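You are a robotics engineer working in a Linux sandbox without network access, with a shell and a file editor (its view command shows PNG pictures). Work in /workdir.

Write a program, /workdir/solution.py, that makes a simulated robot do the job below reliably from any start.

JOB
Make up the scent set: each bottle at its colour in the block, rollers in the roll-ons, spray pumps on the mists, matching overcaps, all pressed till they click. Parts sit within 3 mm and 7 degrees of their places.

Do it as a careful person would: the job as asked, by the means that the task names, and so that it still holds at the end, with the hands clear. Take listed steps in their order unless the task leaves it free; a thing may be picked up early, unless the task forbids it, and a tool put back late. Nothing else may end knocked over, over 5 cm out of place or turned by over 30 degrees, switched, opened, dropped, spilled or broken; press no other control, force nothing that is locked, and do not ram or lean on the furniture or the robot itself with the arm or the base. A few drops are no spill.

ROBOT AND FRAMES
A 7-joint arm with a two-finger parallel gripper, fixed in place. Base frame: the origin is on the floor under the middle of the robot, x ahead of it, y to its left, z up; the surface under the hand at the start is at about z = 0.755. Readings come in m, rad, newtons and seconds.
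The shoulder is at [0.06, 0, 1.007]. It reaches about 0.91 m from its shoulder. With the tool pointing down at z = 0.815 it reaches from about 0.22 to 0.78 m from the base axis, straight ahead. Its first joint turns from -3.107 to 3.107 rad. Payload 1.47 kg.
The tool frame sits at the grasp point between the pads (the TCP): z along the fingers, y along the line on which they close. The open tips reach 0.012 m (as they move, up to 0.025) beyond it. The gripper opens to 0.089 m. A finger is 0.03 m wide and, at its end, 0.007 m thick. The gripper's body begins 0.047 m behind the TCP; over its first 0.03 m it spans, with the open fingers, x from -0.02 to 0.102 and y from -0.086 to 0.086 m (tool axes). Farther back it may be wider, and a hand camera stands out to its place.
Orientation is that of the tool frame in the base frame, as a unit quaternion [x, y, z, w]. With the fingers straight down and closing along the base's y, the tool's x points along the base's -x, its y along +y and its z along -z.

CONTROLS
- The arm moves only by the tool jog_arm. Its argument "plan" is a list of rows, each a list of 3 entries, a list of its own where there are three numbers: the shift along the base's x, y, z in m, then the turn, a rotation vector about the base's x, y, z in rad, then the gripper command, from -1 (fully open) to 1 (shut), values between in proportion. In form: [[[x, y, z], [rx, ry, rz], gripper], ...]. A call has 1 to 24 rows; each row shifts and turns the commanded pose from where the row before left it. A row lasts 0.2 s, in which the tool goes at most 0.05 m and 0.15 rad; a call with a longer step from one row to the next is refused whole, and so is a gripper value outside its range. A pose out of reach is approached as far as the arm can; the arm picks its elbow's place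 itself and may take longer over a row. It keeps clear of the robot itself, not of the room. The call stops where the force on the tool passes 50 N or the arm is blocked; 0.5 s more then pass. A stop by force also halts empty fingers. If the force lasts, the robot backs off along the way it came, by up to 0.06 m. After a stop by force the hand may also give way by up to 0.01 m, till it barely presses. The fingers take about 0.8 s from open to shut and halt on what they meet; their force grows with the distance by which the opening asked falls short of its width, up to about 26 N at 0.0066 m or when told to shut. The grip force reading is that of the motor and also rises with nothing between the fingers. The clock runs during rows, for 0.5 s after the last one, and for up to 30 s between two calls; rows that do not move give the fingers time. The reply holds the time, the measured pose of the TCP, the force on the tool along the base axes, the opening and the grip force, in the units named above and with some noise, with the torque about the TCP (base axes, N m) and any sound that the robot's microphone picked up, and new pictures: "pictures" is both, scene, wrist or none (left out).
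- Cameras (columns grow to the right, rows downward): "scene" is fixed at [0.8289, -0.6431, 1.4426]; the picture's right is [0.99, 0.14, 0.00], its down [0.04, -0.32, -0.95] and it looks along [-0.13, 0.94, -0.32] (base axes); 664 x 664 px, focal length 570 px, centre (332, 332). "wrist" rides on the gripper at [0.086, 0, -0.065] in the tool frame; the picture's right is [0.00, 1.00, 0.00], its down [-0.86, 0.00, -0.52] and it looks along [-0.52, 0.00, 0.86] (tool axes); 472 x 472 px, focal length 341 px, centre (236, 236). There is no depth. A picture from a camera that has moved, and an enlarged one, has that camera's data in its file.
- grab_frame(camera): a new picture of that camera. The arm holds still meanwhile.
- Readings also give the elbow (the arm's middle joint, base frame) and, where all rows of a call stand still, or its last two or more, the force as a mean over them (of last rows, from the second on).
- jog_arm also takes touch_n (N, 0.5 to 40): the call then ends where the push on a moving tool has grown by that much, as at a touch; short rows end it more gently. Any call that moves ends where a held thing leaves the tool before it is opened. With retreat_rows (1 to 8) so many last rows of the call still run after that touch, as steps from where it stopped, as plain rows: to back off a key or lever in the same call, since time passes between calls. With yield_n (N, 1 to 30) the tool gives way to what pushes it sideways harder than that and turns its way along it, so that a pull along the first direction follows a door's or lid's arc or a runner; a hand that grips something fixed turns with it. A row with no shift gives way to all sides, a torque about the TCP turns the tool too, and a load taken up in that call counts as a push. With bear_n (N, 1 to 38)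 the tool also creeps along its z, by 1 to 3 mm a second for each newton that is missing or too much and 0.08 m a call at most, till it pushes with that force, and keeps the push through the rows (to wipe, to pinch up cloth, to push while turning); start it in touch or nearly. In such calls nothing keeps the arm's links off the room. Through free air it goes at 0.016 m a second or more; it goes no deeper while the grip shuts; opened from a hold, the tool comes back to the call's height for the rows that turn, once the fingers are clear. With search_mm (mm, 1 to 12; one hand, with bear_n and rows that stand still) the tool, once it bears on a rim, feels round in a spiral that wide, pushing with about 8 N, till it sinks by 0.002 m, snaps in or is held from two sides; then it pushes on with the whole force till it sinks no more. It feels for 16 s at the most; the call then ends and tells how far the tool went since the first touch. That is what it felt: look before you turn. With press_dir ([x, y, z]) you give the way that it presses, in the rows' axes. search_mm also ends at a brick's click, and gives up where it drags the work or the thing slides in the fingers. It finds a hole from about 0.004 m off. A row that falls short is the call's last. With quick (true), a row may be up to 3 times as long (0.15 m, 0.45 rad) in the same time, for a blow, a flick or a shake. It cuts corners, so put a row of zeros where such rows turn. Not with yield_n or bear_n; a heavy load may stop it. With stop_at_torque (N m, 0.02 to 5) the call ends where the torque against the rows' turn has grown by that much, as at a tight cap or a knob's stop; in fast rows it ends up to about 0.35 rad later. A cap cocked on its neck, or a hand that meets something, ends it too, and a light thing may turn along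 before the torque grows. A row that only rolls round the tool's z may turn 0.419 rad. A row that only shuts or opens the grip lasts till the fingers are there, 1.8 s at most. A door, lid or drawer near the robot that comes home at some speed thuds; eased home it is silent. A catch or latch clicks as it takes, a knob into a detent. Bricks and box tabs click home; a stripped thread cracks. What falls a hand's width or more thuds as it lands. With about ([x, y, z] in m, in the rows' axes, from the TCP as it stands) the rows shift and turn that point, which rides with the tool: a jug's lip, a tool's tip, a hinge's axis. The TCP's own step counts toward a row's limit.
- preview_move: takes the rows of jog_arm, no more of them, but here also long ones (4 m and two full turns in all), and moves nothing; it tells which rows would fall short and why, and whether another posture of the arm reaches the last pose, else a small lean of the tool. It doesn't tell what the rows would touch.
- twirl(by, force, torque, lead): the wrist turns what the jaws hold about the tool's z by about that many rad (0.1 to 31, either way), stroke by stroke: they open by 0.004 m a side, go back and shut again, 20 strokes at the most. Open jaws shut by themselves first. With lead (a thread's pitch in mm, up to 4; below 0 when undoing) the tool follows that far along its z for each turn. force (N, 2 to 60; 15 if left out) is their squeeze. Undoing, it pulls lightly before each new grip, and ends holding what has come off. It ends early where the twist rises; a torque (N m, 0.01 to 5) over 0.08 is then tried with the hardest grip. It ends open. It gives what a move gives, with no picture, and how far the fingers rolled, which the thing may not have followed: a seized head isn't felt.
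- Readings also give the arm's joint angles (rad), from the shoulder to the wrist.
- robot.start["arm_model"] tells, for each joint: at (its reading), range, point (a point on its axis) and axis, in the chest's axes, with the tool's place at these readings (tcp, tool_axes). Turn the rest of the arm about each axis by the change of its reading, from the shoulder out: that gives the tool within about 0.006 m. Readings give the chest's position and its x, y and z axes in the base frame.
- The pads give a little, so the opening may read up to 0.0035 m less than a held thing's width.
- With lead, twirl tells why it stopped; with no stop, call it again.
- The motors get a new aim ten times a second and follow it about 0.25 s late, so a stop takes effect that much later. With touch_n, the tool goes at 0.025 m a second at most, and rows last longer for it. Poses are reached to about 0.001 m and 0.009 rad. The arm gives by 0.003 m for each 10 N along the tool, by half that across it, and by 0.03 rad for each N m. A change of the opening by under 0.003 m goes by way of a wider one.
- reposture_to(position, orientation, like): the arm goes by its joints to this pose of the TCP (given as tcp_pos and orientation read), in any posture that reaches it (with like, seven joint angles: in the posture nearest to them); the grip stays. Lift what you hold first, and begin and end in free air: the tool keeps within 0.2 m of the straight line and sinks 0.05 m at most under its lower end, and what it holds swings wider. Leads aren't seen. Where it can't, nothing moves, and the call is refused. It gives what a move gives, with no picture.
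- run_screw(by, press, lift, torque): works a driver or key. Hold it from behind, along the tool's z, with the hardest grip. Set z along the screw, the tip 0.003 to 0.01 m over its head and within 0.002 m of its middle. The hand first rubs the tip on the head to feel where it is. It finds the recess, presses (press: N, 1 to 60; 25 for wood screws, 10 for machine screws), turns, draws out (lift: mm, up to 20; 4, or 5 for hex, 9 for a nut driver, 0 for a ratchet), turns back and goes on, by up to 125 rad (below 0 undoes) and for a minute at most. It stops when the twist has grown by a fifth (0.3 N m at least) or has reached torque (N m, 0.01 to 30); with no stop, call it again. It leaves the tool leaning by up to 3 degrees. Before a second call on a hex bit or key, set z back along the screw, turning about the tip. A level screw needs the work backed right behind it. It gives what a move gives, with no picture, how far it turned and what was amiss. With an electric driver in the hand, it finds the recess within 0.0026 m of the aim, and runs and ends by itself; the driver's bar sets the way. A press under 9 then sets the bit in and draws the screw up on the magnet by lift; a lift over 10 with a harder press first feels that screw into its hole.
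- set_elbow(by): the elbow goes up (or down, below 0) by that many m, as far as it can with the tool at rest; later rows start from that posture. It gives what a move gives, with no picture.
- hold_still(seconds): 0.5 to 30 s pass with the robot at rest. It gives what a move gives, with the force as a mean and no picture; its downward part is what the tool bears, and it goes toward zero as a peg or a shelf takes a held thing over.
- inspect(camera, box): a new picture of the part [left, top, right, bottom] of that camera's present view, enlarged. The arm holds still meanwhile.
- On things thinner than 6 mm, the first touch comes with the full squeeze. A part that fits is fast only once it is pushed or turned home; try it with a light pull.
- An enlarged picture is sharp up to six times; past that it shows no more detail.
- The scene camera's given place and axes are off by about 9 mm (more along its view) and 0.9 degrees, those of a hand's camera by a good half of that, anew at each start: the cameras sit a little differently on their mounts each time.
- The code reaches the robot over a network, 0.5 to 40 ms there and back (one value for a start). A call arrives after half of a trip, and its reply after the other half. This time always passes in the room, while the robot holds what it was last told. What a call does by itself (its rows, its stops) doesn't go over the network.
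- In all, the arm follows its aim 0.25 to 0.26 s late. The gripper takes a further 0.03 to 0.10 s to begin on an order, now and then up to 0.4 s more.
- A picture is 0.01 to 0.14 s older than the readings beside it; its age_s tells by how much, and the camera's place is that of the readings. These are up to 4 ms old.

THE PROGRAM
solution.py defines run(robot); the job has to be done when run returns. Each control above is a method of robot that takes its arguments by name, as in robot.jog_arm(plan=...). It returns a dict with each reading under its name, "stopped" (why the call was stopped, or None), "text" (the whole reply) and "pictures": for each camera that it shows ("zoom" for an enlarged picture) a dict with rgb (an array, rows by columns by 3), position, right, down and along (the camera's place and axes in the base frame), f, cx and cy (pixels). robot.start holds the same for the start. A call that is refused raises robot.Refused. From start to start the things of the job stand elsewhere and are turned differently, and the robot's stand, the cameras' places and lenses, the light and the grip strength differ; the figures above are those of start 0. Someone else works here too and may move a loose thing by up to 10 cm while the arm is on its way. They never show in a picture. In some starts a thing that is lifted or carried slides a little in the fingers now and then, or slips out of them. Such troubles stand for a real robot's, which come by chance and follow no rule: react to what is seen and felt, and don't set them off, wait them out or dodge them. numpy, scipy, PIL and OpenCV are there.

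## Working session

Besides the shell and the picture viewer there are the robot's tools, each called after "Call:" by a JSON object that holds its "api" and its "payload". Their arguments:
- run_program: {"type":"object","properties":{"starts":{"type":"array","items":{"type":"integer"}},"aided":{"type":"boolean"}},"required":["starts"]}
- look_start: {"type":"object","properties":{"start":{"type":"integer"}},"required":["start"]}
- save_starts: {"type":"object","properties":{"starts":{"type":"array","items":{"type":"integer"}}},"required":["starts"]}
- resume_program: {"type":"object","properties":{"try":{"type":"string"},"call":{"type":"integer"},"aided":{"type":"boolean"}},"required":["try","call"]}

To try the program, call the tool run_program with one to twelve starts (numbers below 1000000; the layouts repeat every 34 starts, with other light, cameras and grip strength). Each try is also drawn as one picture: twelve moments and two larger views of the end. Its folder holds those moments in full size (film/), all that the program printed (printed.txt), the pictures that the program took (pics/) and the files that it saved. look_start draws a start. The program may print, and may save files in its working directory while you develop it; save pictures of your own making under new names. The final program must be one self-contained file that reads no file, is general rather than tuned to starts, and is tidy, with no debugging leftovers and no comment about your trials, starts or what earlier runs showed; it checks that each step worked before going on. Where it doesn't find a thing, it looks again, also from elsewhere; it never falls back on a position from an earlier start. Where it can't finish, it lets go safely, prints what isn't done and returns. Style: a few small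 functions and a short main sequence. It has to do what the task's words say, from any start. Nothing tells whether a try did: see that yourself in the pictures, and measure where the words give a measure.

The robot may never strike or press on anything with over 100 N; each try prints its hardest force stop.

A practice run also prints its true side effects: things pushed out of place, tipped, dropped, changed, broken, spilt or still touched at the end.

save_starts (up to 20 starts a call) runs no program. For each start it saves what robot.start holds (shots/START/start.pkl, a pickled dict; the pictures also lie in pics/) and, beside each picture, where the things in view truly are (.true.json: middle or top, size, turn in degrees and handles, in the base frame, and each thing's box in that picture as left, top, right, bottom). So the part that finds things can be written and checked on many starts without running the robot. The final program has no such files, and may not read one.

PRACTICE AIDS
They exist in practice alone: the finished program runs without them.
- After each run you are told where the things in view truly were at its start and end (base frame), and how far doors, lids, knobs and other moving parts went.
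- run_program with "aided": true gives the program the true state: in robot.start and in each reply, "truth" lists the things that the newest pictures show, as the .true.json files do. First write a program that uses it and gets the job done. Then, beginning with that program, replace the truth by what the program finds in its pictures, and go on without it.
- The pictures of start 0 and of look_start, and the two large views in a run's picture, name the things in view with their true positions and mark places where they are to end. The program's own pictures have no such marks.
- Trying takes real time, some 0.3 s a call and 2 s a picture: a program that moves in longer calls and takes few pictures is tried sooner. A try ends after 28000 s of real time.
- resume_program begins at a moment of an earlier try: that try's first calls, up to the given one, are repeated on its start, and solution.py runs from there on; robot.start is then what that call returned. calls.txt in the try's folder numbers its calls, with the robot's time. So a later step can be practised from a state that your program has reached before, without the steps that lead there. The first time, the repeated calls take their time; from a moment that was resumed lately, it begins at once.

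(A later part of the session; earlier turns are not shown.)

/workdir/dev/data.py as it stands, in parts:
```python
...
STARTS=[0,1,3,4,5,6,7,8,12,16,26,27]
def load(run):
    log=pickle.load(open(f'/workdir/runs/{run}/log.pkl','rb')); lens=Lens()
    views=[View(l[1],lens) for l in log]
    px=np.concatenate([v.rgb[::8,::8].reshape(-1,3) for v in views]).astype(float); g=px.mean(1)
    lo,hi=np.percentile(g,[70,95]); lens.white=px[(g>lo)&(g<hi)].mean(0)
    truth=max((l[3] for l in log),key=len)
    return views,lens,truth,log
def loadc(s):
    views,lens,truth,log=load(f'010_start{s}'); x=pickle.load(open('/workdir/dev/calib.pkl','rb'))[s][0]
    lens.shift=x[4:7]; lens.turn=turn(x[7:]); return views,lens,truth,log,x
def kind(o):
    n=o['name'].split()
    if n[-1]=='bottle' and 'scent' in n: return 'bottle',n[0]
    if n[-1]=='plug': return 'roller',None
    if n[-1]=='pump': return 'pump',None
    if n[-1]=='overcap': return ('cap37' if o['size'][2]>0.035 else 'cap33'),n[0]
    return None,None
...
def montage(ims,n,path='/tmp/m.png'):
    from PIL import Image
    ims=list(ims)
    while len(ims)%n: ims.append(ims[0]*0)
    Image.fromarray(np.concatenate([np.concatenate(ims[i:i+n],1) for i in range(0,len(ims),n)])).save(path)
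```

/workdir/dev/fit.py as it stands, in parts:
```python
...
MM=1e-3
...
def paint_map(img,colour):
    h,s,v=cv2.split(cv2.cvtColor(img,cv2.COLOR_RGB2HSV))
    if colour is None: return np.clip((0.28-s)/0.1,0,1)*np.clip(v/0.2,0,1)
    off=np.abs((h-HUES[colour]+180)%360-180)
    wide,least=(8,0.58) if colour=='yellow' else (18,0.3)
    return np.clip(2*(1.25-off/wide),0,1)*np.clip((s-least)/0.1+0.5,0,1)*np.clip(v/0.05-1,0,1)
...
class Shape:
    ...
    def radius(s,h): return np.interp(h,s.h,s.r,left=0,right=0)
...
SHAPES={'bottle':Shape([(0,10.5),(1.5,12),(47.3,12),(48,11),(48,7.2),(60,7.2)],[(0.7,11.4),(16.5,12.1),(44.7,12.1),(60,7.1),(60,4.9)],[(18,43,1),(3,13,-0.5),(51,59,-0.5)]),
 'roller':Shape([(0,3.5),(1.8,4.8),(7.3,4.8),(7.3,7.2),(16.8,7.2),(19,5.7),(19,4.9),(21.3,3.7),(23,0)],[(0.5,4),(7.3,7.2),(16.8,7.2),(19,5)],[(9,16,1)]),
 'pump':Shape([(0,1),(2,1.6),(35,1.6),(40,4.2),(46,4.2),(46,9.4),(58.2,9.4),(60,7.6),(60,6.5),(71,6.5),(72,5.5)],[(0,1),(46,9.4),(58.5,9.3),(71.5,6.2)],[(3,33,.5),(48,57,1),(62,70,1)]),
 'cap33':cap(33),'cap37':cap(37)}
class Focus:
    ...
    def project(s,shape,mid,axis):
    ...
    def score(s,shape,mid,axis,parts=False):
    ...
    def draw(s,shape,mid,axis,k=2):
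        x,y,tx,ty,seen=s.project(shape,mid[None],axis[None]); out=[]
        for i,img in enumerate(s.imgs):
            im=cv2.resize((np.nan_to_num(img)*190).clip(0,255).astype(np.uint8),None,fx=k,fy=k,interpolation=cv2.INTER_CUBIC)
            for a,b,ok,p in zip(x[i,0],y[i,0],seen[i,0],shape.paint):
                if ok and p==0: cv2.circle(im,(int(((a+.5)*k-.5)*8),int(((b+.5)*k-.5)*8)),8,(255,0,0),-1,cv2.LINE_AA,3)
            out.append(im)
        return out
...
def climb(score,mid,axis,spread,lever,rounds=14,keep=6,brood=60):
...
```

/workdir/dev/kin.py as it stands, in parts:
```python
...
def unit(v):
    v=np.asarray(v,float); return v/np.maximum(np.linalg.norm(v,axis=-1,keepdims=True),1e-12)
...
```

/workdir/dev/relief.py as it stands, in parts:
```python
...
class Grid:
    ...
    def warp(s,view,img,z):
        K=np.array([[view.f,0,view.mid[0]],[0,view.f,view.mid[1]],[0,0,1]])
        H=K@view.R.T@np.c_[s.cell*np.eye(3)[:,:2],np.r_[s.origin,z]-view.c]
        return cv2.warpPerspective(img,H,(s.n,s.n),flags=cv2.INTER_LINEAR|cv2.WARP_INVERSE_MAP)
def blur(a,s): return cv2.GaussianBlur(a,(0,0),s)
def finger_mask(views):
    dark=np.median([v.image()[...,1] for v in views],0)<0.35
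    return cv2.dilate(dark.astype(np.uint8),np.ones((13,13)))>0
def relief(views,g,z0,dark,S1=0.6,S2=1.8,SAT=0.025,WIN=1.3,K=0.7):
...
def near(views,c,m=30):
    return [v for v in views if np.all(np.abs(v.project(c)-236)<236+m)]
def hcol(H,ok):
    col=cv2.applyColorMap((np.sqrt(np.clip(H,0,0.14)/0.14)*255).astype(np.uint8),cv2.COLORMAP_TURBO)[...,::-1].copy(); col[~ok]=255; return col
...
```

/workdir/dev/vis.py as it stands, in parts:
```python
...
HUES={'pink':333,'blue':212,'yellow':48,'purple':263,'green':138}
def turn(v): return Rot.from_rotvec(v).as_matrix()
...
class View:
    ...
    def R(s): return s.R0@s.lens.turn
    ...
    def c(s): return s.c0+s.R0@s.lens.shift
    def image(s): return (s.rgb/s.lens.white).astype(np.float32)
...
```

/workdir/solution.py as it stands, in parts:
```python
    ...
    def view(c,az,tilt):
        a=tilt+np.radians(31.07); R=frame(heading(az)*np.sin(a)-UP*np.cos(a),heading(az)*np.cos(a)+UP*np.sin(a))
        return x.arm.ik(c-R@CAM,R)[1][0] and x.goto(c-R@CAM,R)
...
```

View /tmp/m.png

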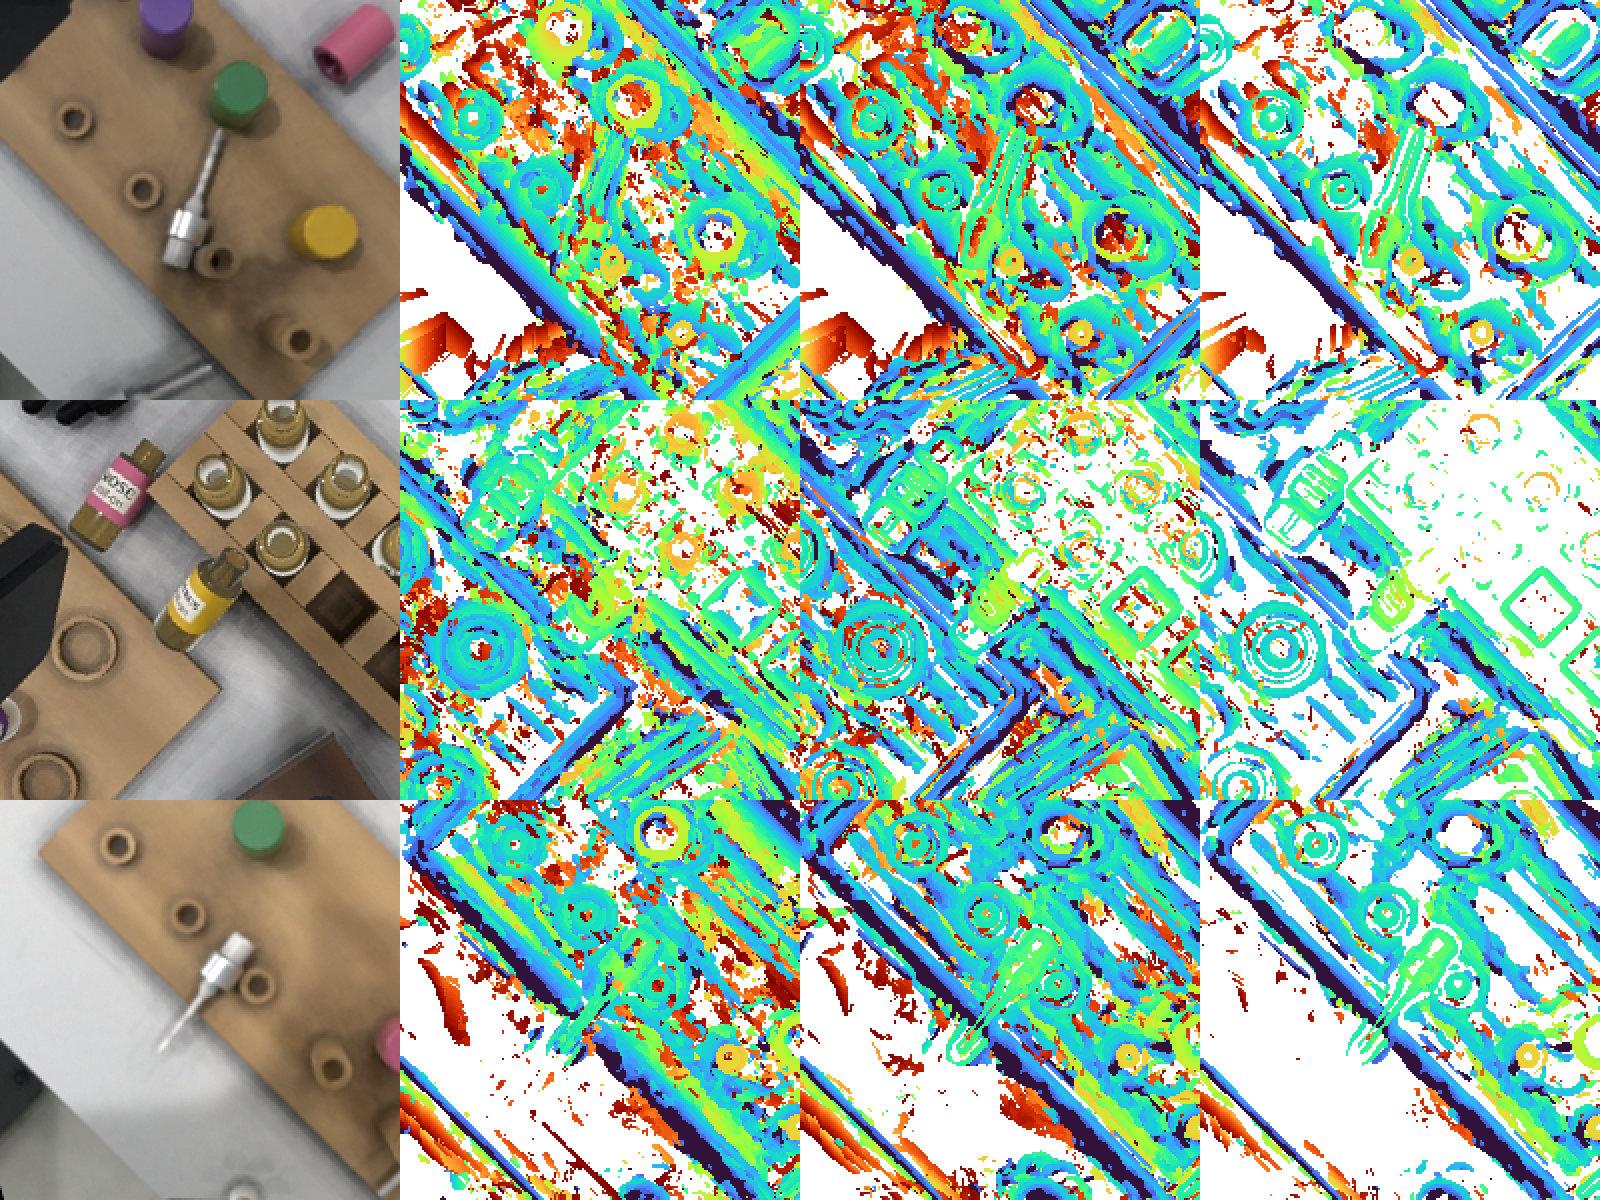

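```bash
cd /workdir/dev; cat >> relief.py <<'E'
def hide(view,parts,margin=0.004):
    mask=np.zeros(view.rgb.shape[:2],np.uint8)
    for sh,m,a in parts:
        h=np.arange(0.002,sh.length,0.003); X=m+(h-sh.length/2)[:,None]*a
        for p,r in zip(view.project(X).clip(-999,999),(sh.radius(h)*0.9+margin)*view.f/np.linalg.norm(m-view.c)):
            cv2.circle(mask,(int(p[0]+.5),int(p[1]+.5)),int(r+.5),1,-1)
    return mask>0
def relief3(views,g,z0,dark,parts,S1=0.6,S2=1.8,SAT=0.05,WIN=2.0,K=0.7):
    fe=[]; big=Grid(g.origin+g.n*g.cell/2,g.n*g.cell/2+0.09,g.cell); zr=z0+0.025
    for v in views:
        k=v.f/(v.c[2]-z0)*MM; a=np.log(v.image()+0.15).mean(2); b=np.tanh((blur(a,max(S1*k,0.6))-blur(a,S2*k))/SAT)
        b[hide(v,parts)]=0
        if v.f<400: b[dark]=0
        fe.append(big.warp(v,b,zr))
    zs=np.r_[np.arange(0,0.06,0.002),np.arange(0.06,0.14,0.003)]; S=[]
    for z in zs:
        s1,s2,n=np.zeros((3,g.n,g.n),np.float32)
        for v,f in zip(views,fe):
            k=(v.c[2]-zr)/(v.c[2]-z0-z); o=(v.c[:2]+k*(g.origin-v.c[:2])-big.origin)/g.cell
            w=cv2.warpAffine(f,np.array([[k,0,o[0]],[0,k,o[1]]]),(g.n,g.n),flags=cv2.INTER_LINEAR|cv2.WARP_INVERSE_MAP)
            s1+=w; s2+=w*w; n+=w!=0
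        pair,en=(blur(a,WIN*MM/g.cell) for a in((s1*s1-s2)/np.maximum(n*(n-1),1),s2/np.maximum(n,1)))
        S.append(pair/(en+0.05)-K/np.sqrt(np.maximum(n,0.1)))
    return zs,np.array(S)
E
cat > t11.py <<'E'
from data import *
from relief import *
import sys,time
out=[]; res=pickle.load(open('fits.pkl','rb'))
for a in sys.argv[1:]:
    s,i=map(int,a.split(':'))
    views,lens,truth,log,x=loadc(s); z0=x[2]-0.0275; c=np.array(truth[i]['centre'])
    parts=[(SHAPES[r[0]],r[2],r[3]) for k,r in res.items() if k[0]==s]
    sv=[v for v,l in zip(views,log) if l[0]=='survey']; dark=finger_mask(sv); g=Grid(c,0.1,0.001)
    v0=min(sv,key=lambda v:np.linalg.norm((v.c-c)[:2]-0.0*unit(c[:2])))
    row=[(g.warp(v0,v0.image(),z0+.02)*200).clip(0,255).astype(np.uint8)]
    for vs,cell,kw in ((near(sv,c,100),0.001,dict()),(near(sv,c,100),0.001,dict(S1=0.5,S2=1.4,SAT=0.03,WIN=2.0,K=0.6)),(near(views,c,100),0.001,dict(S1=0.5,S2=1.4,SAT=0.03,WIN=2.0,K=0.6))):
        t=time.time(); zs,S=relief3(vs,Grid(c,0.1,cell),z0,dark,parts,**kw); row.append(hcol(zs[S.argmax(0)],S.max(0)>0.05))
        print(len(vs),round(time.time()-t,2),end='; ')
    out+=[cv2.resize(r[::-1],(400,400),interpolation=cv2.INTER_NEAREST) for r in row]
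montage(out,4)
E
python3 t11.py 26:7 16:3 0:8
```

```text
17 1.39; 17 1.45; 28 2.31; 16 1.32; 16 1.35; 23 1.93; 12 1.03; 12 1.1; 17 1.42; 
```

View /tmp/m.png

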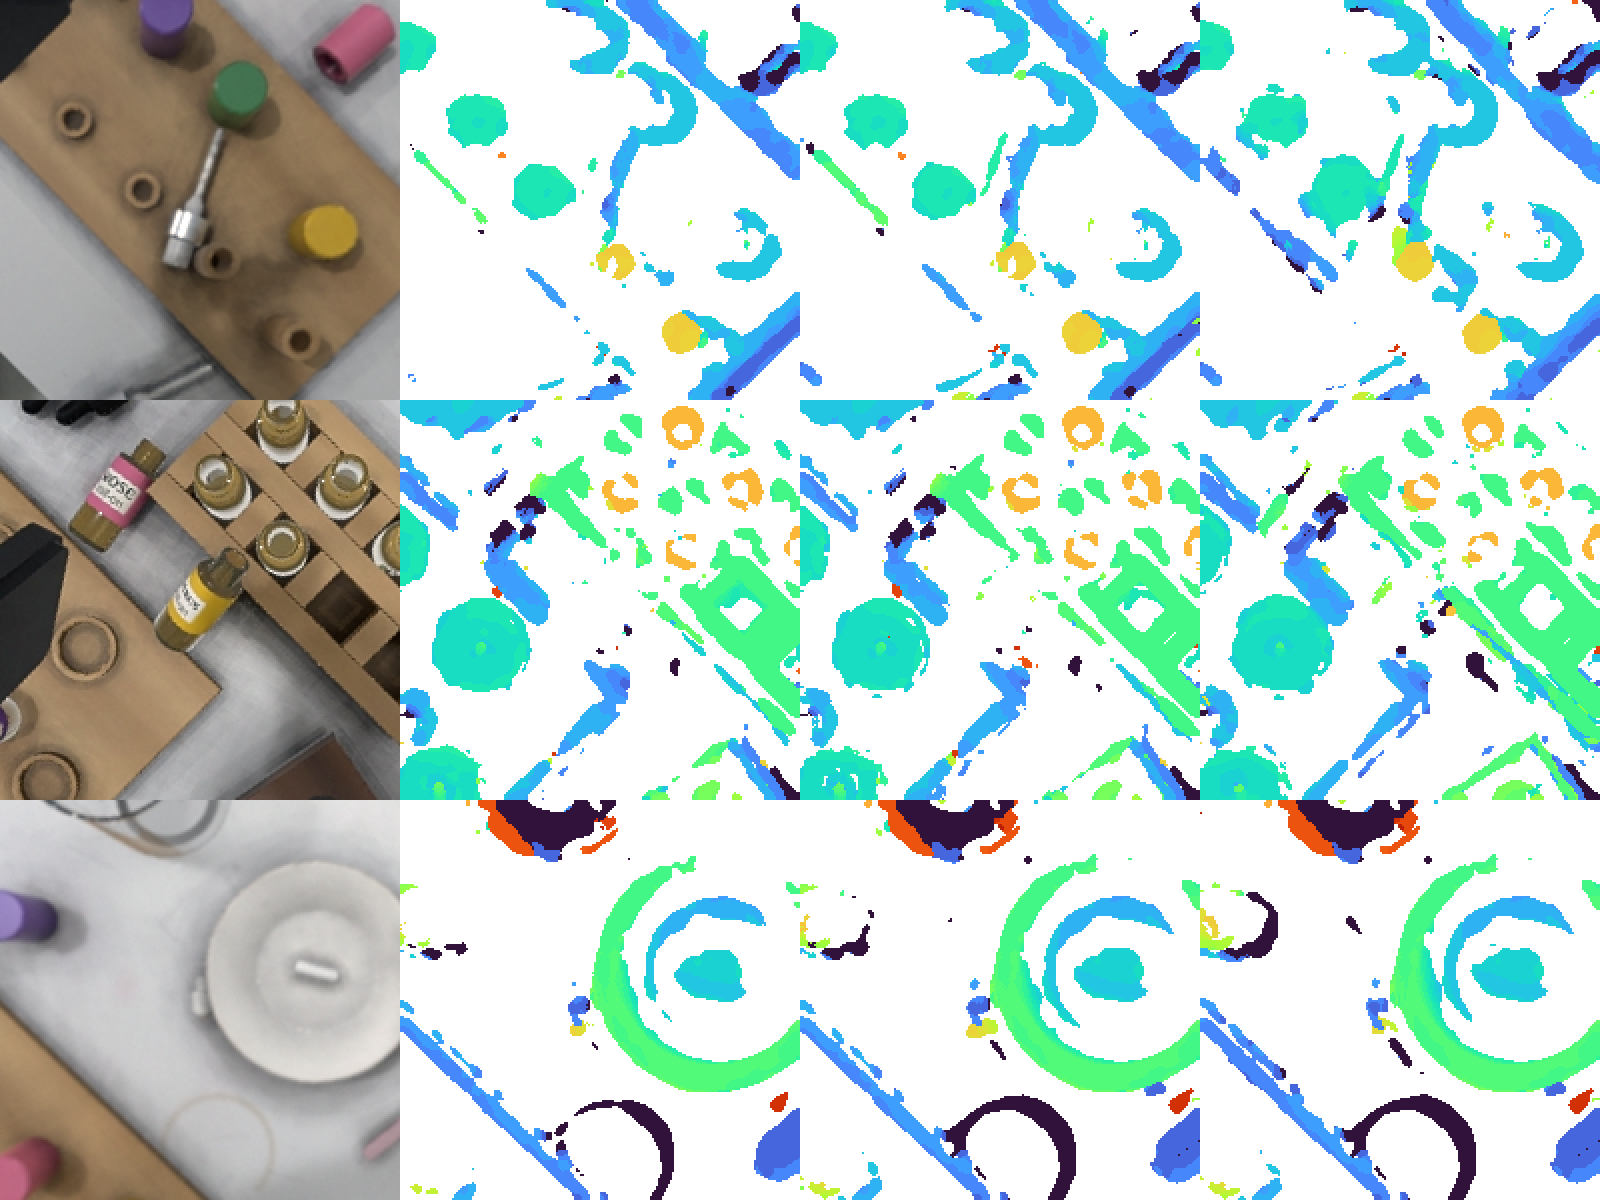

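```bash
cd /workdir/dev
cat > cand.py <<'E'
from relief import *
def white_map(img):
    g=blur(np.log(img+0.15).mean(2),0.7); gx,gy=(cv2.Sobel(g,-1,*d,scale=1/8) for d in((1,0),(0,1)))
    a,b,c=(blur(t,3) for t in(gx*gx,gx*gy,gy*gy)); low=np.sqrt(np.maximum((a+c)/2-np.hypot((a-c)/2,b),0))
    return np.tanh(low/0.025)*blur(paint_map(img,None)*np.clip(img[...,1]/0.4,0,1),3)**2
def spots(views,maps,dark,g,levels,count,keep,surround=0):
    found=[]
    for z in levels:
        acc=sum(g.warp(v,blur(np.dstack([m,np.ones_like(m)])*~dark[...,None],1),z) for v,m in zip(views,maps))
        vote=acc[...,0]/(acc[...,1]+0.7)
        vote=(blur(vote,0.004/g.cell)-surround*blur(vote,0.025/g.cell))
        for j,i in zip(*np.nonzero((vote==cv2.dilate(vote,np.ones((7,7))))&(vote>0.05))):
            found.append((vote[j,i],np.r_[g.origin+g.cell*np.array([i,j]),z]))
    out=[]
    for v,p in sorted(found,key=lambda f:-f[0]):
        if len(out)<count and keep(p) and all(np.linalg.norm((p-q)[:2])>0.018 for _,q in out): out.append((v,p))
    return out
E
cat > t12.py <<'E'
from data import *
from cand import *
import sys,time
for s in STARTS:
    views,lens,truth,log,x=loadc(s); z0=x[2]-0.0275; t=time.time()
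    sv=[v for v,l in zip(views,log) if l[0]=='survey']; dark=finger_mask(sv); g=Grid([0.42,0.38],0.57,0.003)
    def keep(p):
        l=turn(UP*x[3]).T@(p-x[:3]); return np.hypot(p[0]-.06,p[1])<0.88 and not(abs(l[0])<0.13 and abs(l[1]-0.0163)<0.04)
    imgs=[blur(v.image(),0.6) for v in sv]; line=f'{s}: '
    for col in [None]+list(HUES):
        maps=[white_map(i) if col is None else paint_map(i,col) for i in imgs]
        sp=spots(sv,maps,dark,g,z0+np.array([.012,.02,.03,.07] if col is None else [.015,.025,.035,.045]),60,keep,0 if col is None else 1)
        for o in truth:
            k,c=kind(o)
            if k and c==col:
                p=np.array(o['centre']); d=[np.linalg.norm((q-p)[:2]) for v,q in sp]; ok=[j for j,e in enumerate(d) if e<(0.032 if k=='pump' else 0.012)]
                line+=f'{k[0]}{ok[0]}({sp[ok[0]][0]:.2f},{d[ok[0]]*1000:.0f}) ' if ok else f'{k[0]}-MISS '
        line+=f'/{len(sp)} '
    print(line,round(time.time()-t,1))
E
python3 t12.py
```

```text
0: r11(0.56,1) p4(0.73,9) r3(0.75,7) p2(0.79,11) r5(0.69,3) /60 b1(0.34,3) c0(0.76,1) /2 b1(0.36,8) c0(0.77,1) /15 b1(0.36,5) c0(0.74,2) /7 b1(0.22,6) c0(0.72,1) /3 b1(0.23,1) c0(0.71,1) /2  11.8
1: r2(0.74,0) p12(0.59,21) r5(0.65,3) p30(0.46,3) r9(0.60,1) /60 b1(0.25,3) c0(0.73,2) /2 b4(0.29,6) c0(0.73,4) /31 b1(0.35,3) c0(0.72,5) /10 b1(0.21,5) c0(0.71,1) /3 c0(0.68,4) /2  11.3
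3: r-MISS p4(0.64,11) r2(0.74,1) p5(0.63,23) r35(0.49,1) /60 b1(0.25,6) c0(0.75,1) /4 b2(0.30,8) c0(0.71,9) /36 b1(0.34,4) c0(0.75,1) /12 b1(0.26,9) c0(0.74,4) /2 b1(0.23,6) c0(0.72,2) /2  11.9
4: r3(0.72,9) p4(0.69,16) r2(0.73,1) p7(0.65,23) r5(0.69,1) /60 b1(0.33,6) c0(0.74,4) /5 b3(0.33,11) c0(0.71,10) /8 b1(0.31,3) c0(0.75,2) /7 b1(0.20,6) c0(0.76,2) /4 b1(0.18,7) c0(0.72,1) /3  12.1
5: r2(0.79,4) p8(0.66,14) r1(0.80,4) p4(0.76,26) r3(0.76,3) /60 b1(0.46,11) c0(0.72,2) /3 b4(0.33,5) c0(0.76,1) /11 b1(0.34,1) c0(0.70,7) /9 b1(0.67,8) c0(0.74,3) /3 b1(0.21,1) c0(0.69,2) /4  11.7
6: r5(0.76,0) p2(0.82,23) r4(0.76,2) p3(0.81,22) r6(0.73,1) /60 b1(0.46,10) c0(0.77,1) /6 b2(0.30,3) c0(0.75,1) /8 b1(0.34,6) c0(0.73,5) /12 b-MISS c0(0.77,2) /2 b-MISS c0(0.64,2) /3  11.9
7: r8(0.65,1) p2(0.76,17) r5(0.71,1) p3(0.75,27) r4(0.73,2) /60 b2(0.25,3) c0(0.76,2) /8 b6(0.20,8) c0(0.75,1) /14 b1(0.35,1) c0(0.73,4) /15 b1(0.31,8) c0(0.74,2) /2 b-MISS c0(0.69,2) /3  11.8
8: r2(0.81,1) p27(0.56,4) r5(0.77,1) p0(0.82,21) r1(0.82,2) /60 b1(0.34,9) c0(0.73,7) /6 b8(0.15,9) c0(0.76,2) /15 b1(0.32,2) c0(0.70,3) /8 b1(0.27,6) c0(0.75,2) /2 b1(0.29,6) c0(0.71,2) /4  11.9
12: r7(0.66,3) p5(0.70,15) r4(0.76,1) p3(0.78,21) r1(0.79,1) /60 b1(0.30,10) c0(0.67,3) /8 b4(0.29,8) c0(0.75,4) /17 b1(0.50,8) c0(0.73,1) /12 b1(0.40,11) c0(0.62,4) /4 b1(0.30,1) c0(0.70,2) /3  11.6
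16: r3(0.77,3) p8(0.71,20) r2(0.77,2) p1(0.81,26) r-MISS /60 b2(0.34,9) c0(0.76,1) /6 b1(0.49,11) c0(0.74,4) /14 b1(0.51,9) c0(0.69,3) /15 b1(0.14,2) c0(0.76,2) /2 b1(0.33,1) c0(0.78,1) /4  11.5
26: r2(0.75,1) p6(0.63,14) r1(0.76,1) p4(0.66,10) r46(0.43,3) /60 b1(0.32,9) c0(0.73,8) /3 b5(0.33,9) c0(0.73,1) /29 b1(0.47,7) c0(0.69,5) /4 b1(0.27,7) c0(0.67,1) /3 b1(0.38,7) c0(0.70,2) /2  11.8
27: r3(0.79,1) p4(0.74,30) r6(0.70,2) p2(0.80,20) r10(0.63,2) /60 b1(0.38,9) c0(0.75,3) /2 b1(0.72,2) c0(0.73,1) /23 b1(0.33,2) c0(0.71,5) /7 b1(0.30,3) c0(0.77,0) /3 b1(0.25,10) c0(0.63,3) /2  11.4
```

```bash
cd /workdir/dev; cat > t13.py <<'E'
from data import *
from cand import *
import json,glob
for s in STARTS:
    views,lens,truth,log,x=loadc(s)
    sv=[v for v,l in zip(views,log) if l[0]=='survey']; dark=finger_mask(sv); line=f'{s}: '
    for o in truth:
        k,c=kind(o)
        if not k: continue
        p=np.array(o['centre']); n=0
        for v in sv:
            u=v.project(p).astype(int); n+=bool((u>5).all() and (u<466).all() and not dark[u[1],u[0]])
        if n<6: line+=f'{k} {c} n={n} r={np.hypot(p[0]-.06,p[1]):.2f} az={np.degrees(np.arctan2(p[1],p[0]-.06)):.0f}; '
    print(line)
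# all layouts: spread
P=[];B=[]
for s in range(34):
    seen={}
    for f in glob.glob(f'/workdir/shots/{s}/pics/*.true.json'):
        j=json.load(open(f)); j=j if isinstance(j,list) else j.get('things',j)
        for o in j:
            if kind(o)[0]: P.append(o['centre'][:2]+['bottle roller pump cap33 cap37'.split().index(kind(o)[0])])
            elif 'block' in o['name']: B.append(o['centre'][:2])
im=np.full((600,600,3),255,np.uint8); f=lambda x,y:(int((x+0.2)*500),int(600-(y+0.2)*500))
for r in (.3,.4,.5,.6,.7,.8,.9): cv2.circle(im,f(.06,0),int(r*500),(200,200,200))
for a in range(-20,121,20): cv2.line(im,f(.06,0),f(.06+np.cos(np.radians(a)),np.sin(np.radians(a))),(200,200,200))
for x,y,k in P: cv2.circle(im,f(x,y),2,[(255,0,0),(0,0,0),(0,0,255),(0,160,0),(0,160,0)][k],-1)
for x,y in B: cv2.circle(im,f(x,y),4,(200,100,0))
montage([im],1)
E
python3 t13.py
```

```text
0: bottle blue n=3 r=0.47 az=70; bottle purple n=5 r=0.50 az=76; bottle green n=5 r=0.64 az=93; roller None n=2 r=0.44 az=49; 
1: bottle blue n=5 r=0.48 az=74; bottle purple n=5 r=0.65 az=94; pump None n=2 r=0.44 az=23; roller None n=3 r=0.40 az=55; pump None n=3 r=0.47 az=20; roller None n=2 r=0.43 az=60; cap33 pink n=5 r=0.49 az=30; cap37 blue n=4 r=0.52 az=48; cap37 purple n=5 r=0.51 az=39; 
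3: bottle blue n=4 r=0.48 az=84; bottle purple n=3 r=0.50 az=92; roller None n=0 r=0.33 az=36; pump None n=3 r=0.40 az=19; pump None n=2 r=0.41 az=8; roller None n=3 r=0.45 az=26; cap33 green n=4 r=0.50 az=32; 
4: bottle blue n=3 r=0.48 az=70; bottle purple n=4 r=0.53 az=80; 
5: roller None n=4 r=0.49 az=35; 
6: roller None n=5 r=0.53 az=25; roller None n=4 r=0.48 az=37; 
7: bottle blue n=1 r=0.42 az=54; bottle purple n=5 r=0.55 az=86; bottle green n=4 r=0.52 az=82; roller None n=2 r=0.43 az=45; roller None n=3 r=0.45 az=19; roller None n=4 r=0.52 az=0; 
8: bottle blue n=2 r=0.43 az=62; bottle green n=5 r=0.64 az=93; pump None n=5 r=0.55 az=11; 
12: bottle blue n=4 r=0.48 az=82; roller None n=3 r=0.38 az=38; pump None n=5 r=0.47 az=11; pump None n=5 r=0.53 az=-3; cap33 pink n=4 r=0.53 az=11; cap37 purple n=4 r=0.51 az=22; 
16: bottle blue n=2 r=0.39 az=71; bottle purple n=5 r=0.50 az=76; roller None n=4 r=0.51 az=-2; pump None n=5 r=0.53 az=-8; roller None n=0 r=0.34 az=40; 
26: bottle blue n=4 r=0.51 az=86; bottle purple n=5 r=0.60 az=97; pump None n=4 r=0.50 az=23; pump None n=4 r=0.45 az=13; roller None n=2 r=0.44 az=39; cap37 blue n=5 r=0.52 az=38; cap37 purple n=5 r=0.53 az=33; 
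27: bottle purple n=5 r=0.63 az=98; pump None n=2 r=0.42 az=22; roller None n=3 r=0.38 az=54; pump None n=5 r=0.45 az=16; roller None n=2 r=0.38 az=42; cap37 blue n=4 r=0.50 az=45; cap33 green n=5 r=0.50 az=34; 
```

View /tmp/m.png

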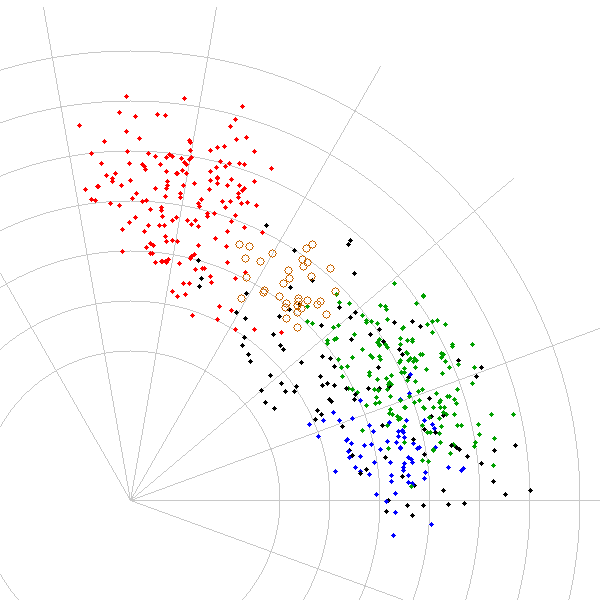

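```bash
cd /workdir/dev; cat >> cand.py <<'E'
def clear_views(views,p,dark,m=20):
    out=[]
    for v in views:
        u=v.project(p).astype(int)
        if (u>m).all() and (u<472-m).all() and not dark[u[1],u[0]]: out.append(v)
    return out
def guesses(sh,spot,z0,n,along):
    tilt=np.where(rng.random(n)<0.15,0,np.pi/2+rng.normal(0,0.3,n)*(rng.random(n)<0.4)); az=rng.uniform(0,2*np.pi,n)
    a=np.stack([np.sin(tilt)*np.cos(az),np.sin(tilt)*np.sin(az),np.cos(tilt)],1)
    m=spot+rng.normal(0,0.004,(n,3))+a*rng.uniform(*along,(n,1))*sh.length
    m[:,2]=z0+0.009*(rng.random(n)<0.4)-lowest(sh,a)
    return m,a
def lowest(sh,a): return np.min((sh.h-sh.length/2)*a[:,2:]-sh.r*np.hypot(a[:,:1],a[:,1:2]),1)
def search(F1,F2,sh,spot,z0,n,along):
    def on(F): return lambda m,a:F.score(sh,m,a)-20*np.maximum(0,z0-0.001-m[:,2]-lowest(sh,a))
    m,a,sc=climb(on(F1),*guesses(sh,spot,z0,n,along),(0.003,0.001),sh.length/3,6,10,80)
    return max((climb(on(F2),m[None],sg*a[None],(0.0012,0.0003),sh.length/3,7,4,30) for sg in(1,-1)),key=lambda r:r[2])
E
cat > t14.py <<'E'
from data import *
from cand import *
import sys,time
out={}
for s in map(int,sys.argv[1:]):
    views,lens,truth,log,x=loadc(s); z0=x[2]-0.0275; t=time.time()
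    sv=[v for v,l in zip(views,log) if l[0]=='survey']; dark=finger_mask(sv); g=Grid([0.42,0.38],0.57,0.003)
    for v in sv: v._im=v.image(); v._im[dark]=np.nan
    def keep(p):
        l=turn(UP*x[3]).T@(p-x[:3]); return np.hypot(p[0]-.06,p[1])<0.88 and not(abs(l[0])<0.13 and abs(l[1]-0.0163)<0.04)
    imgs=[blur(v.image(),0.6) for v in sv]; print(s)
    for v in sv: v.image=(lambda v=v:v._im)
    for col in [None]+list(HUES):
        maps=[white_map(i) if col is None else paint_map(i,col) for i in imgs]
        sp=spots(sv,maps,dark,g,z0+np.array([.012,.02,.03,.07] if col is None else [.015,.025,.035,.045]),50 if col is None else 9,keep,0 if col is None else 1)
        kinds=['roller','pump'] if col is None else ['bottle','cap37' if col in('blue','purple') else 'cap33']; R={k:[] for k in kinds}
        for vote,p in sp:
            vs=clear_views(sv,p,dark)[:10]
            if len(vs)<2: continue
            F1=Focus(vs,p,0.075,0.001,col,1.8); F2=Focus(vs,p,0.075,0.0008,col,0.7)
            for k in kinds:
                m,a,sc=search(F1,F2,SHAPES[k],p,z0,1000 if k=='pump' else 400,(-0.5,0.3) if k=='pump' else (-0.2,0.2))
                T=[o for o in truth if kind(o)==(k,col)]; ok=False
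                for o in T:
                    if np.linalg.norm(m-o['centre'])<0.005 and abs(np.degrees(np.arccos(a[2]))-o['tilt'])<12: ok=True
                e,pa=F2.score(SHAPES[k],m[None],a[None],True)
                R[k].append((sc,ok,m,a,len(vs),vote,e.mean(),pa.mean()))
        for k in kinds:
            r=sorted(R[k],key=lambda r:-r[0]); out[s,k,col]=r; u=[]
            for q in r:
                if all(np.linalg.norm(q[2]-w[2])>0.012 for w in u): u.append(q)
            print(' ',k,col or '',' '.join(f'{"*" if q[1] else ""}{q[0]:.2f}({q[4]})' for q in u[:6 if col is None else 2]),end='\n' if col is None else '|')
    print(round(time.time()-t)); pickle.dump(out,open(f'/tmp/search{sys.argv[1]}.pkl','wb'))
E
python3 t14.py 0 1 3 > /tmp/a.txt & python3 t14.py 5 16 26 > /tmp/b.txt; wait; cat /tmp/a.txt /tmp/b.txt
```

```text
0
  roller  0.77(7) 0.62(2) 0.58(2) 0.58(4) 0.57(8) 0.57(9)
  pump  *0.78(4) *0.75(6) 0.62(2) 0.61(2) 0.58(3) 0.58(2)
  bottle pink *0.52(7) 0.37(8)|  cap33 pink *0.74(8) 0.53(7)|  bottle blue 0.54(3) 0.40(8)|  cap37 blue *0.76(8) 0.57(3)|  bottle yellow *0.51(9) 0.49(8)|  cap33 yellow *0.83(8) 0.53(9)|  bottle purple *0.50(5) 0.31(7)|  cap37 purple *0.78(7) 0.58(5)|  bottle green *0.57(5) 0.34(7)|  cap33 green *0.69(7) 0.62(5)|37
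1
  roller  0.75(7) 0.65(2) 0.63(3) 0.60(2) 0.59(9) 0.58(7)
  pump  0.63(2) 0.59(3) 0.59(7) 0.58(2) 0.56(2) 0.56(9)
  bottle pink *0.52(7) 0.40(4)|  cap33 pink *0.83(4) 0.55(7)|  bottle blue *0.64(5) 0.34(4)|  cap37 blue *0.84(4) 0.69(5)|  bottle yellow *0.60(7) 0.53(6)|  cap33 yellow *0.89(6) 0.55(7)|  bottle purple *0.56(5) 0.35(6)|  cap37 purple *0.67(6) 0.61(5)|  bottle green 0.61(5) 0.26(8)|  cap33 green *0.75(8) 0.66(5)|39
3
  roller  0.87(2) 0.75(2) 0.71(8) 0.61(7) 0.61(5) 0.58(2)
  pump  *0.77(2) 0.68(2) 0.60(2) 0.60(2) 0.59(2) 0.59(2)
  bottle pink *0.60(7) 0.31(7)|  cap33 pink *0.77(7) 0.62(7)|  bottle blue *0.51(4) 0.50(5)|  cap37 blue *0.90(5) 0.53(4)|  bottle yellow *0.57(7) 0.52(5)|  cap33 yellow *0.86(5) 0.62(7)|  bottle purple *0.54(3) 0.26(7)|  cap37 purple *0.76(7) 0.61(3)|  bottle green *0.41(7) 0.38(4)|  cap33 green *0.71(4) 0.41(7)|40
5
  roller  0.77(8) *0.66(7) 0.63(5) 0.61(4) 0.58(7) 0.52(9)
  pump  *0.79(9) *0.75(8) 0.59(6) 0.58(3) 0.55(5) 0.55(4)
  bottle pink *0.72(6) 0.33(7)|  cap33 pink *0.78(7) 0.46(8)|  bottle blue *0.65(8) 0.46(8)|  cap37 blue *0.91(8) 0.62(8)|  bottle yellow *0.56(8) 0.49(8)|  cap33 yellow *0.90(8) 0.56(8)|  bottle purple *0.72(8) 0.31(7)|  cap37 purple *0.79(7) 0.46(8)|  bottle green *0.55(7) 0.32(8)|  cap33 green *0.79(8) 0.57(7)|40
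16
  roller  0.72(3) 0.67(8) *0.62(6) 0.62(8) 0.61(2) 0.59(4)
  pump  *0.74(4) *0.72(7) 0.58(2) 0.58(7) 0.57(8) 0.57(5)
  bottle pink *0.70(8) 0.31(7)|  cap33 pink *0.75(7) 0.48(8)|  bottle blue *0.77(2) 0.44(5)|  cap37 blue *0.79(5) 0.58(2)|  bottle yellow *0.69(8) 0.37(6)|  cap33 yellow *0.81(7) 0.60(8)|  bottle purple *0.50(5) 0.32(6)|  cap37 purple *0.78(6) 0.58(5)|  bottle green *0.58(7) 0.33(7)|  cap33 green *0.74(7) 0.59(8)|44
26
  roller  0.76(7) 0.71(2) 0.65(2) 0.59(7) 0.58(4) 0.56(8)
  pump  *0.86(2) *0.72(4) 0.64(5) 0.61(2) 0.60(8) 0.59(2)
  bottle pink *0.59(8) 0.51(7)|  cap33 pink *0.91(7) 0.57(8)|  bottle blue *0.70(4) 0.36(5)|  cap37 blue *0.74(5) 0.55(5)|  bottle yellow *0.66(7) 0.54(7)|  cap33 yellow *0.87(7) 0.51(7)|  bottle purple *0.61(5) 0.38(4)|  cap37 purple *0.72(4) 0.65(5)|  bottle green *0.57(6) 0.31(4)|  cap33 green 0.61(6) *0.58(4)|38
```

```bash
cd /workdir/dev; cat > t15.py <<'E'
from data import *
from cand import *
out=pickle.load(open('/tmp/search0.pkl','rb')); out.update(pickle.load(open('/tmp/search5.pkl','rb'))); ims=[]
for s in [0,1,3,5,16,26]:
    views,lens,truth,log,x=loadc(s); sv=[v for v,l in zip(views,log) if l[0]=='survey']; dark=finger_mask(sv); u=[]
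    for q in out[s,'roller',None]:
        if all(np.linalg.norm(q[2]-w[2])>0.012 for w in u): u.append(q)
    for sc,ok,m,a,n,vote,e,pa in u[:12]:
        vs=clear_views(sv,m,dark,5)
        im=Focus(vs[len(vs)//2:][:1] or sv[:1],m,0.026,0.0004,None,1).draw(SHAPES['roller'],m,a,1)[0]
        cv2.putText(im,f'{sc:.2f} v{vote:.2f} t{np.degrees(np.arccos(a[2])):.0f} n{n}',(0,10),0,0.35,(0,0,255)); ims.append(im)
montage(ims,12)
E
python3 t15.py
```

```text
(no output)
```

View /tmp/m.png

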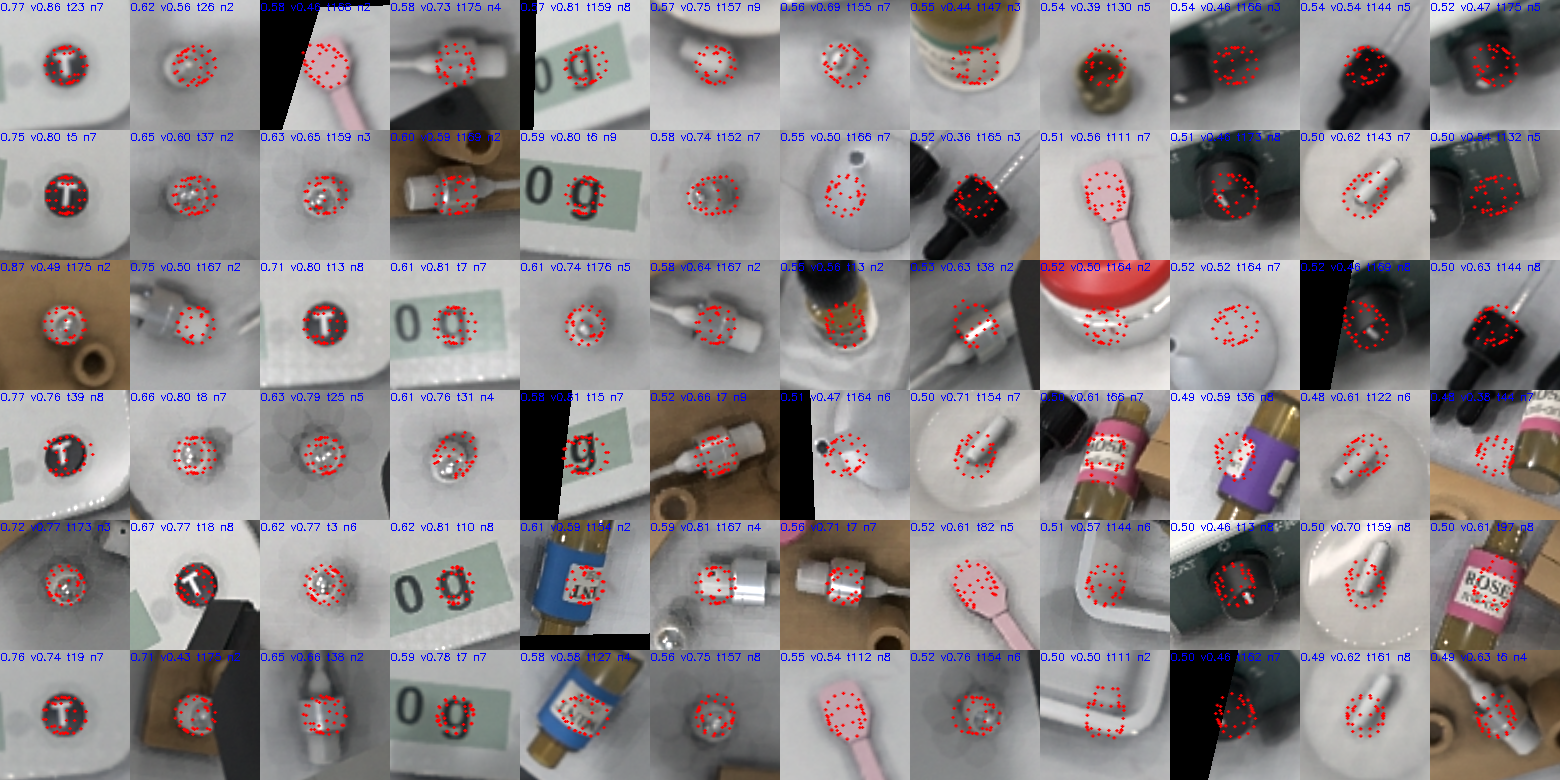

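```bash
cd /workdir/dev; cat > t16.py <<'E'
from data import *
from cand import *
import sys,time
def wm(img,SAT=0.025,S=0.2,DARK=0.45,CB=3,WB=2.0,DW=9):
    g=blur(np.log(img[...,1]+0.15),0.7); gx,gy=(cv2.Sobel(g,-1,*d,scale=1/8) for d in((1,0),(0,1)))
    a,b,c=(blur(t,CB) for t in(gx*gx,gx*gy,gy*gy)); low=np.sqrt(np.maximum((a+c)/2-np.hypot((a-c)/2,b),0))
    h,s,v=cv2.split(cv2.cvtColor(img,cv2.COLOR_RGB2HSV)); vb=blur(v,0.8)
    dk=cv2.erode(vb,np.ones((DW,DW)))/cv2.dilate(blur(v,3),np.ones((21,21)))
    white=np.clip((S-s)/0.08,0,1)*np.clip((v-0.3)/0.15,0,1)
    return np.tanh(low/SAT)*blur(white,WB)**2*np.clip((dk-DARK)/0.15+0.5,0,1)
V=[dict(DARK=0),dict(DARK=0.3),dict(DARK=0.4),dict(DARK=0.5),dict(DARK=0.4,SAT=0.04),dict(DARK=0.4,CB=2,WB=1.5),dict(DARK=0.4,S=0.14),dict(DARK=0.4,DW=5)]
R=[[] for _ in V]
for s in STARTS[int(sys.argv[1])::2]:
    views,lens,truth,log,x=loadc(s); z0=x[2]-0.0275; t=time.time()
    sv=[v for v,l in zip(views,log) if l[0]=='survey']; dark=finger_mask(sv); g=Grid([0.42,0.38],0.57,0.003)
    def keep(p):
        l=turn(UP*x[3]).T@(p-x[:3]); return np.hypot(p[0]-.06,p[1])<0.88 and not(abs(l[0])<0.13 and abs(l[1]-0.0163)<0.04)
    imgs=[blur(v.image(),0.6) for v in sv]
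    for r,kw in zip(R,V):
        sp=spots(sv,[wm(i,**kw) for i in imgs],dark,g,z0+np.array([.012,.02,.03,.075]),60,keep,0.5); w=[]
        for o in truth:
            k,c=kind(o); p=np.array(o['centre'])
            if k and c is None and len(clear_views(sv,p,dark))>1:
                ok=[j for j,(v,q) in enumerate(sp) if np.linalg.norm((q-p)[:2])<(0.032 if k=='pump' else 0.012)]; w.append(ok[0] if ok else 99)
        r.append(sorted(w)[-2:])
for r,kw in zip(R,V): print(kw,r)
E
python3 t16.py 0 > /tmp/a.txt & python3 t16.py 1 > /tmp/b.txt; wait; cat /tmp/a.txt /tmp/b.txt
```

```text
{'DARK': 0} [[5, 8], [7, 14], [3, 4], [3, 5], [2, 3], [5, 17]]
{'DARK': 0.3} [[4, 8], [6, 12], [3, 5], [4, 6], [2, 3], [5, 14]]
{'DARK': 0.4} [[3, 6], [9, 28], [4, 6], [4, 6], [2, 5], [12, 15]]
{'DARK': 0.5} [[3, 8], [23, 33], [4, 9], [6, 7], [3, 9], [17, 35]]
{'DARK': 0.4, 'SAT': 0.04} [[4, 8], [3, 4], [5, 6], [3, 6], [2, 4], [7, 8]]
{'DARK': 0.4, 'CB': 2, 'WB': 1.5} [[4, 6], [10, 22], [5, 6], [5, 6], [2, 6], [11, 13]]
{'DARK': 0.4, 'S': 0.14} [[3, 5], [21, 40], [4, 7], [3, 5], [3, 6], [12, 19]]
{'DARK': 0.4, 'DW': 5} [[3, 7], [6, 12], [3, 4], [4, 5], [2, 3], [5, 14]]
{'DARK': 0} [[9, 19], [3, 5], [3, 4], [3, 11], [3, 4], [1, 6]]
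{'DARK': 0.3} [[7, 14], [3, 6], [3, 4], [4, 10], [3, 5], [1, 6]]
{'DARK': 0.4} [[6, 12], [3, 5], [3, 4], [4, 9], [5, 45], [1, 8]]
{'DARK': 0.5} [[5, 13], [3, 6], [4, 7], [5, 7], [8, 38], [5, 6]]
{'DARK': 0.4, 'SAT': 0.04} [[4, 12], [3, 5], [3, 4], [4, 10], [3, 49], [2, 6]]
{'DARK': 0.4, 'CB': 2, 'WB': 1.5} [[6, 12], [3, 5], [4, 5], [4, 12], [5, 38], [3, 8]]
{'DARK': 0.4, 'S': 0.14} [[7, 13], [4, 5], [3, 4], [4, 9], [8, 36], [3, 8]]
{'DARK': 0.4, 'DW': 5} [[6, 17], [3, 5], [3, 4], [3, 10], [3, 5], [1, 6]]
```

```bash
cd /workdir; ls runs/010_start0 runs/010_start0/pics | head -20; ls runs/010_start0/pics | wc -l; cat runs/010_start0/pics/$(ls runs/010_start0/pics | grep zoom | grep json | head -1); echo; head -5 runs/010_start0/calls.txt | cut -c1-400; python3 - <<'E'
import pickle,numpy as np
s=pickle.load(open('shots/0/start.pkl','rb')); m=s['arm_model']; print({k:np.round(v,3).tolist() for k,v in m.items()}); print(s.keys())
print(np.array([pickle.load(open(f'shots/{i}/start.pkl','rb'))['chest position'] for i in range(8)]))
print([round(pickle.load(open(f'shots/{i}/start.pkl','rb'))['pictures']['wrist']['f'],1) for i in range(34)])
E
df -h . | tail -1; free -m
```

```text
runs/010_start0:
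calls.txt
film
film.png
log.pkl
pics
printed.txt
solution.py

runs/010_start0/pics:
000_scene.json
000_scene.png
000_wrist.json
000_wrist.png
002_wrist.json
002_wrist.png
004_wrist.json
004_wrist.png
007_wrist.json
007_wrist.png
124
{"position": [0.5976, 0.0812, 1.0298], "right": [0.1546, -0.988, 0.0014], "down": [-0.9833, -0.1539, -0.0976], "along": [0.0967, 0.0137, -0.9952], "f": 1042.7, "cx": 235.8, "cy": 235.5, "age_s": 0.05}
1 3.1 s reposture_to
2 3.1 s grab_frame
3 4.2 s reposture_to
4 4.2 s grab_frame
5 5.4 s reposture_to
/dev/vda        252G  2.3G   79G   3% /
               total        used        free      shared  buff/cache   available
Mem:            3987         299        3764          13          93        3687
Swap:              0           0           0Traceback (most recent call last):
  File "<stdin>", line 2, in <module>
    return _wrapfunc(a, 'round', decimals=decimals, out=out)
    return _wrapit(obj, method, *args, **kwds)
    result = getattr(arr, method)(*args, **kwds)
numpy._core._exceptions._UFuncOutputCastingError: Cannot cast ufunc 'multiply' output from dtype('float64') to dtype('bool') with casting rule 'same_kind'
```

```bash
cd /workdir/dev; cat > t17.py <<'E'
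from data import *
from cand import *
from PIL import Image
ims=[]
for s in (16,3,27):
    st=pickle.load(open(f'../shots/{s}/start.pkl','rb')); p=st['pictures']['scene']
    im=cv2.resize(p['rgb'][230:530,230:530],None,fx=1.75,fy=1.75,interpolation=cv2.INTER_CUBIC).astype(float); im=((im-im.mean())*1.6+130).clip(0,255).astype(np.uint8); ims.append(im)
views,lens,truth,log,x=loadc(16); sv=[v for v,l in zip(views,log) if l[0]=='survey']
for v in sv[20:23]: ims.append(cv2.resize((v.image()*190).clip(0,255).astype(np.uint8),(525,525)))
montage(ims,3)
for v in sv[20:23]: print(v.c)
E
python3 t17.py
```

```text
[0.71280018 0.4218695  1.09275291]
[0.63410711 0.52464813 1.09262586]
[0.53931837 0.61281999 1.09364427]
```

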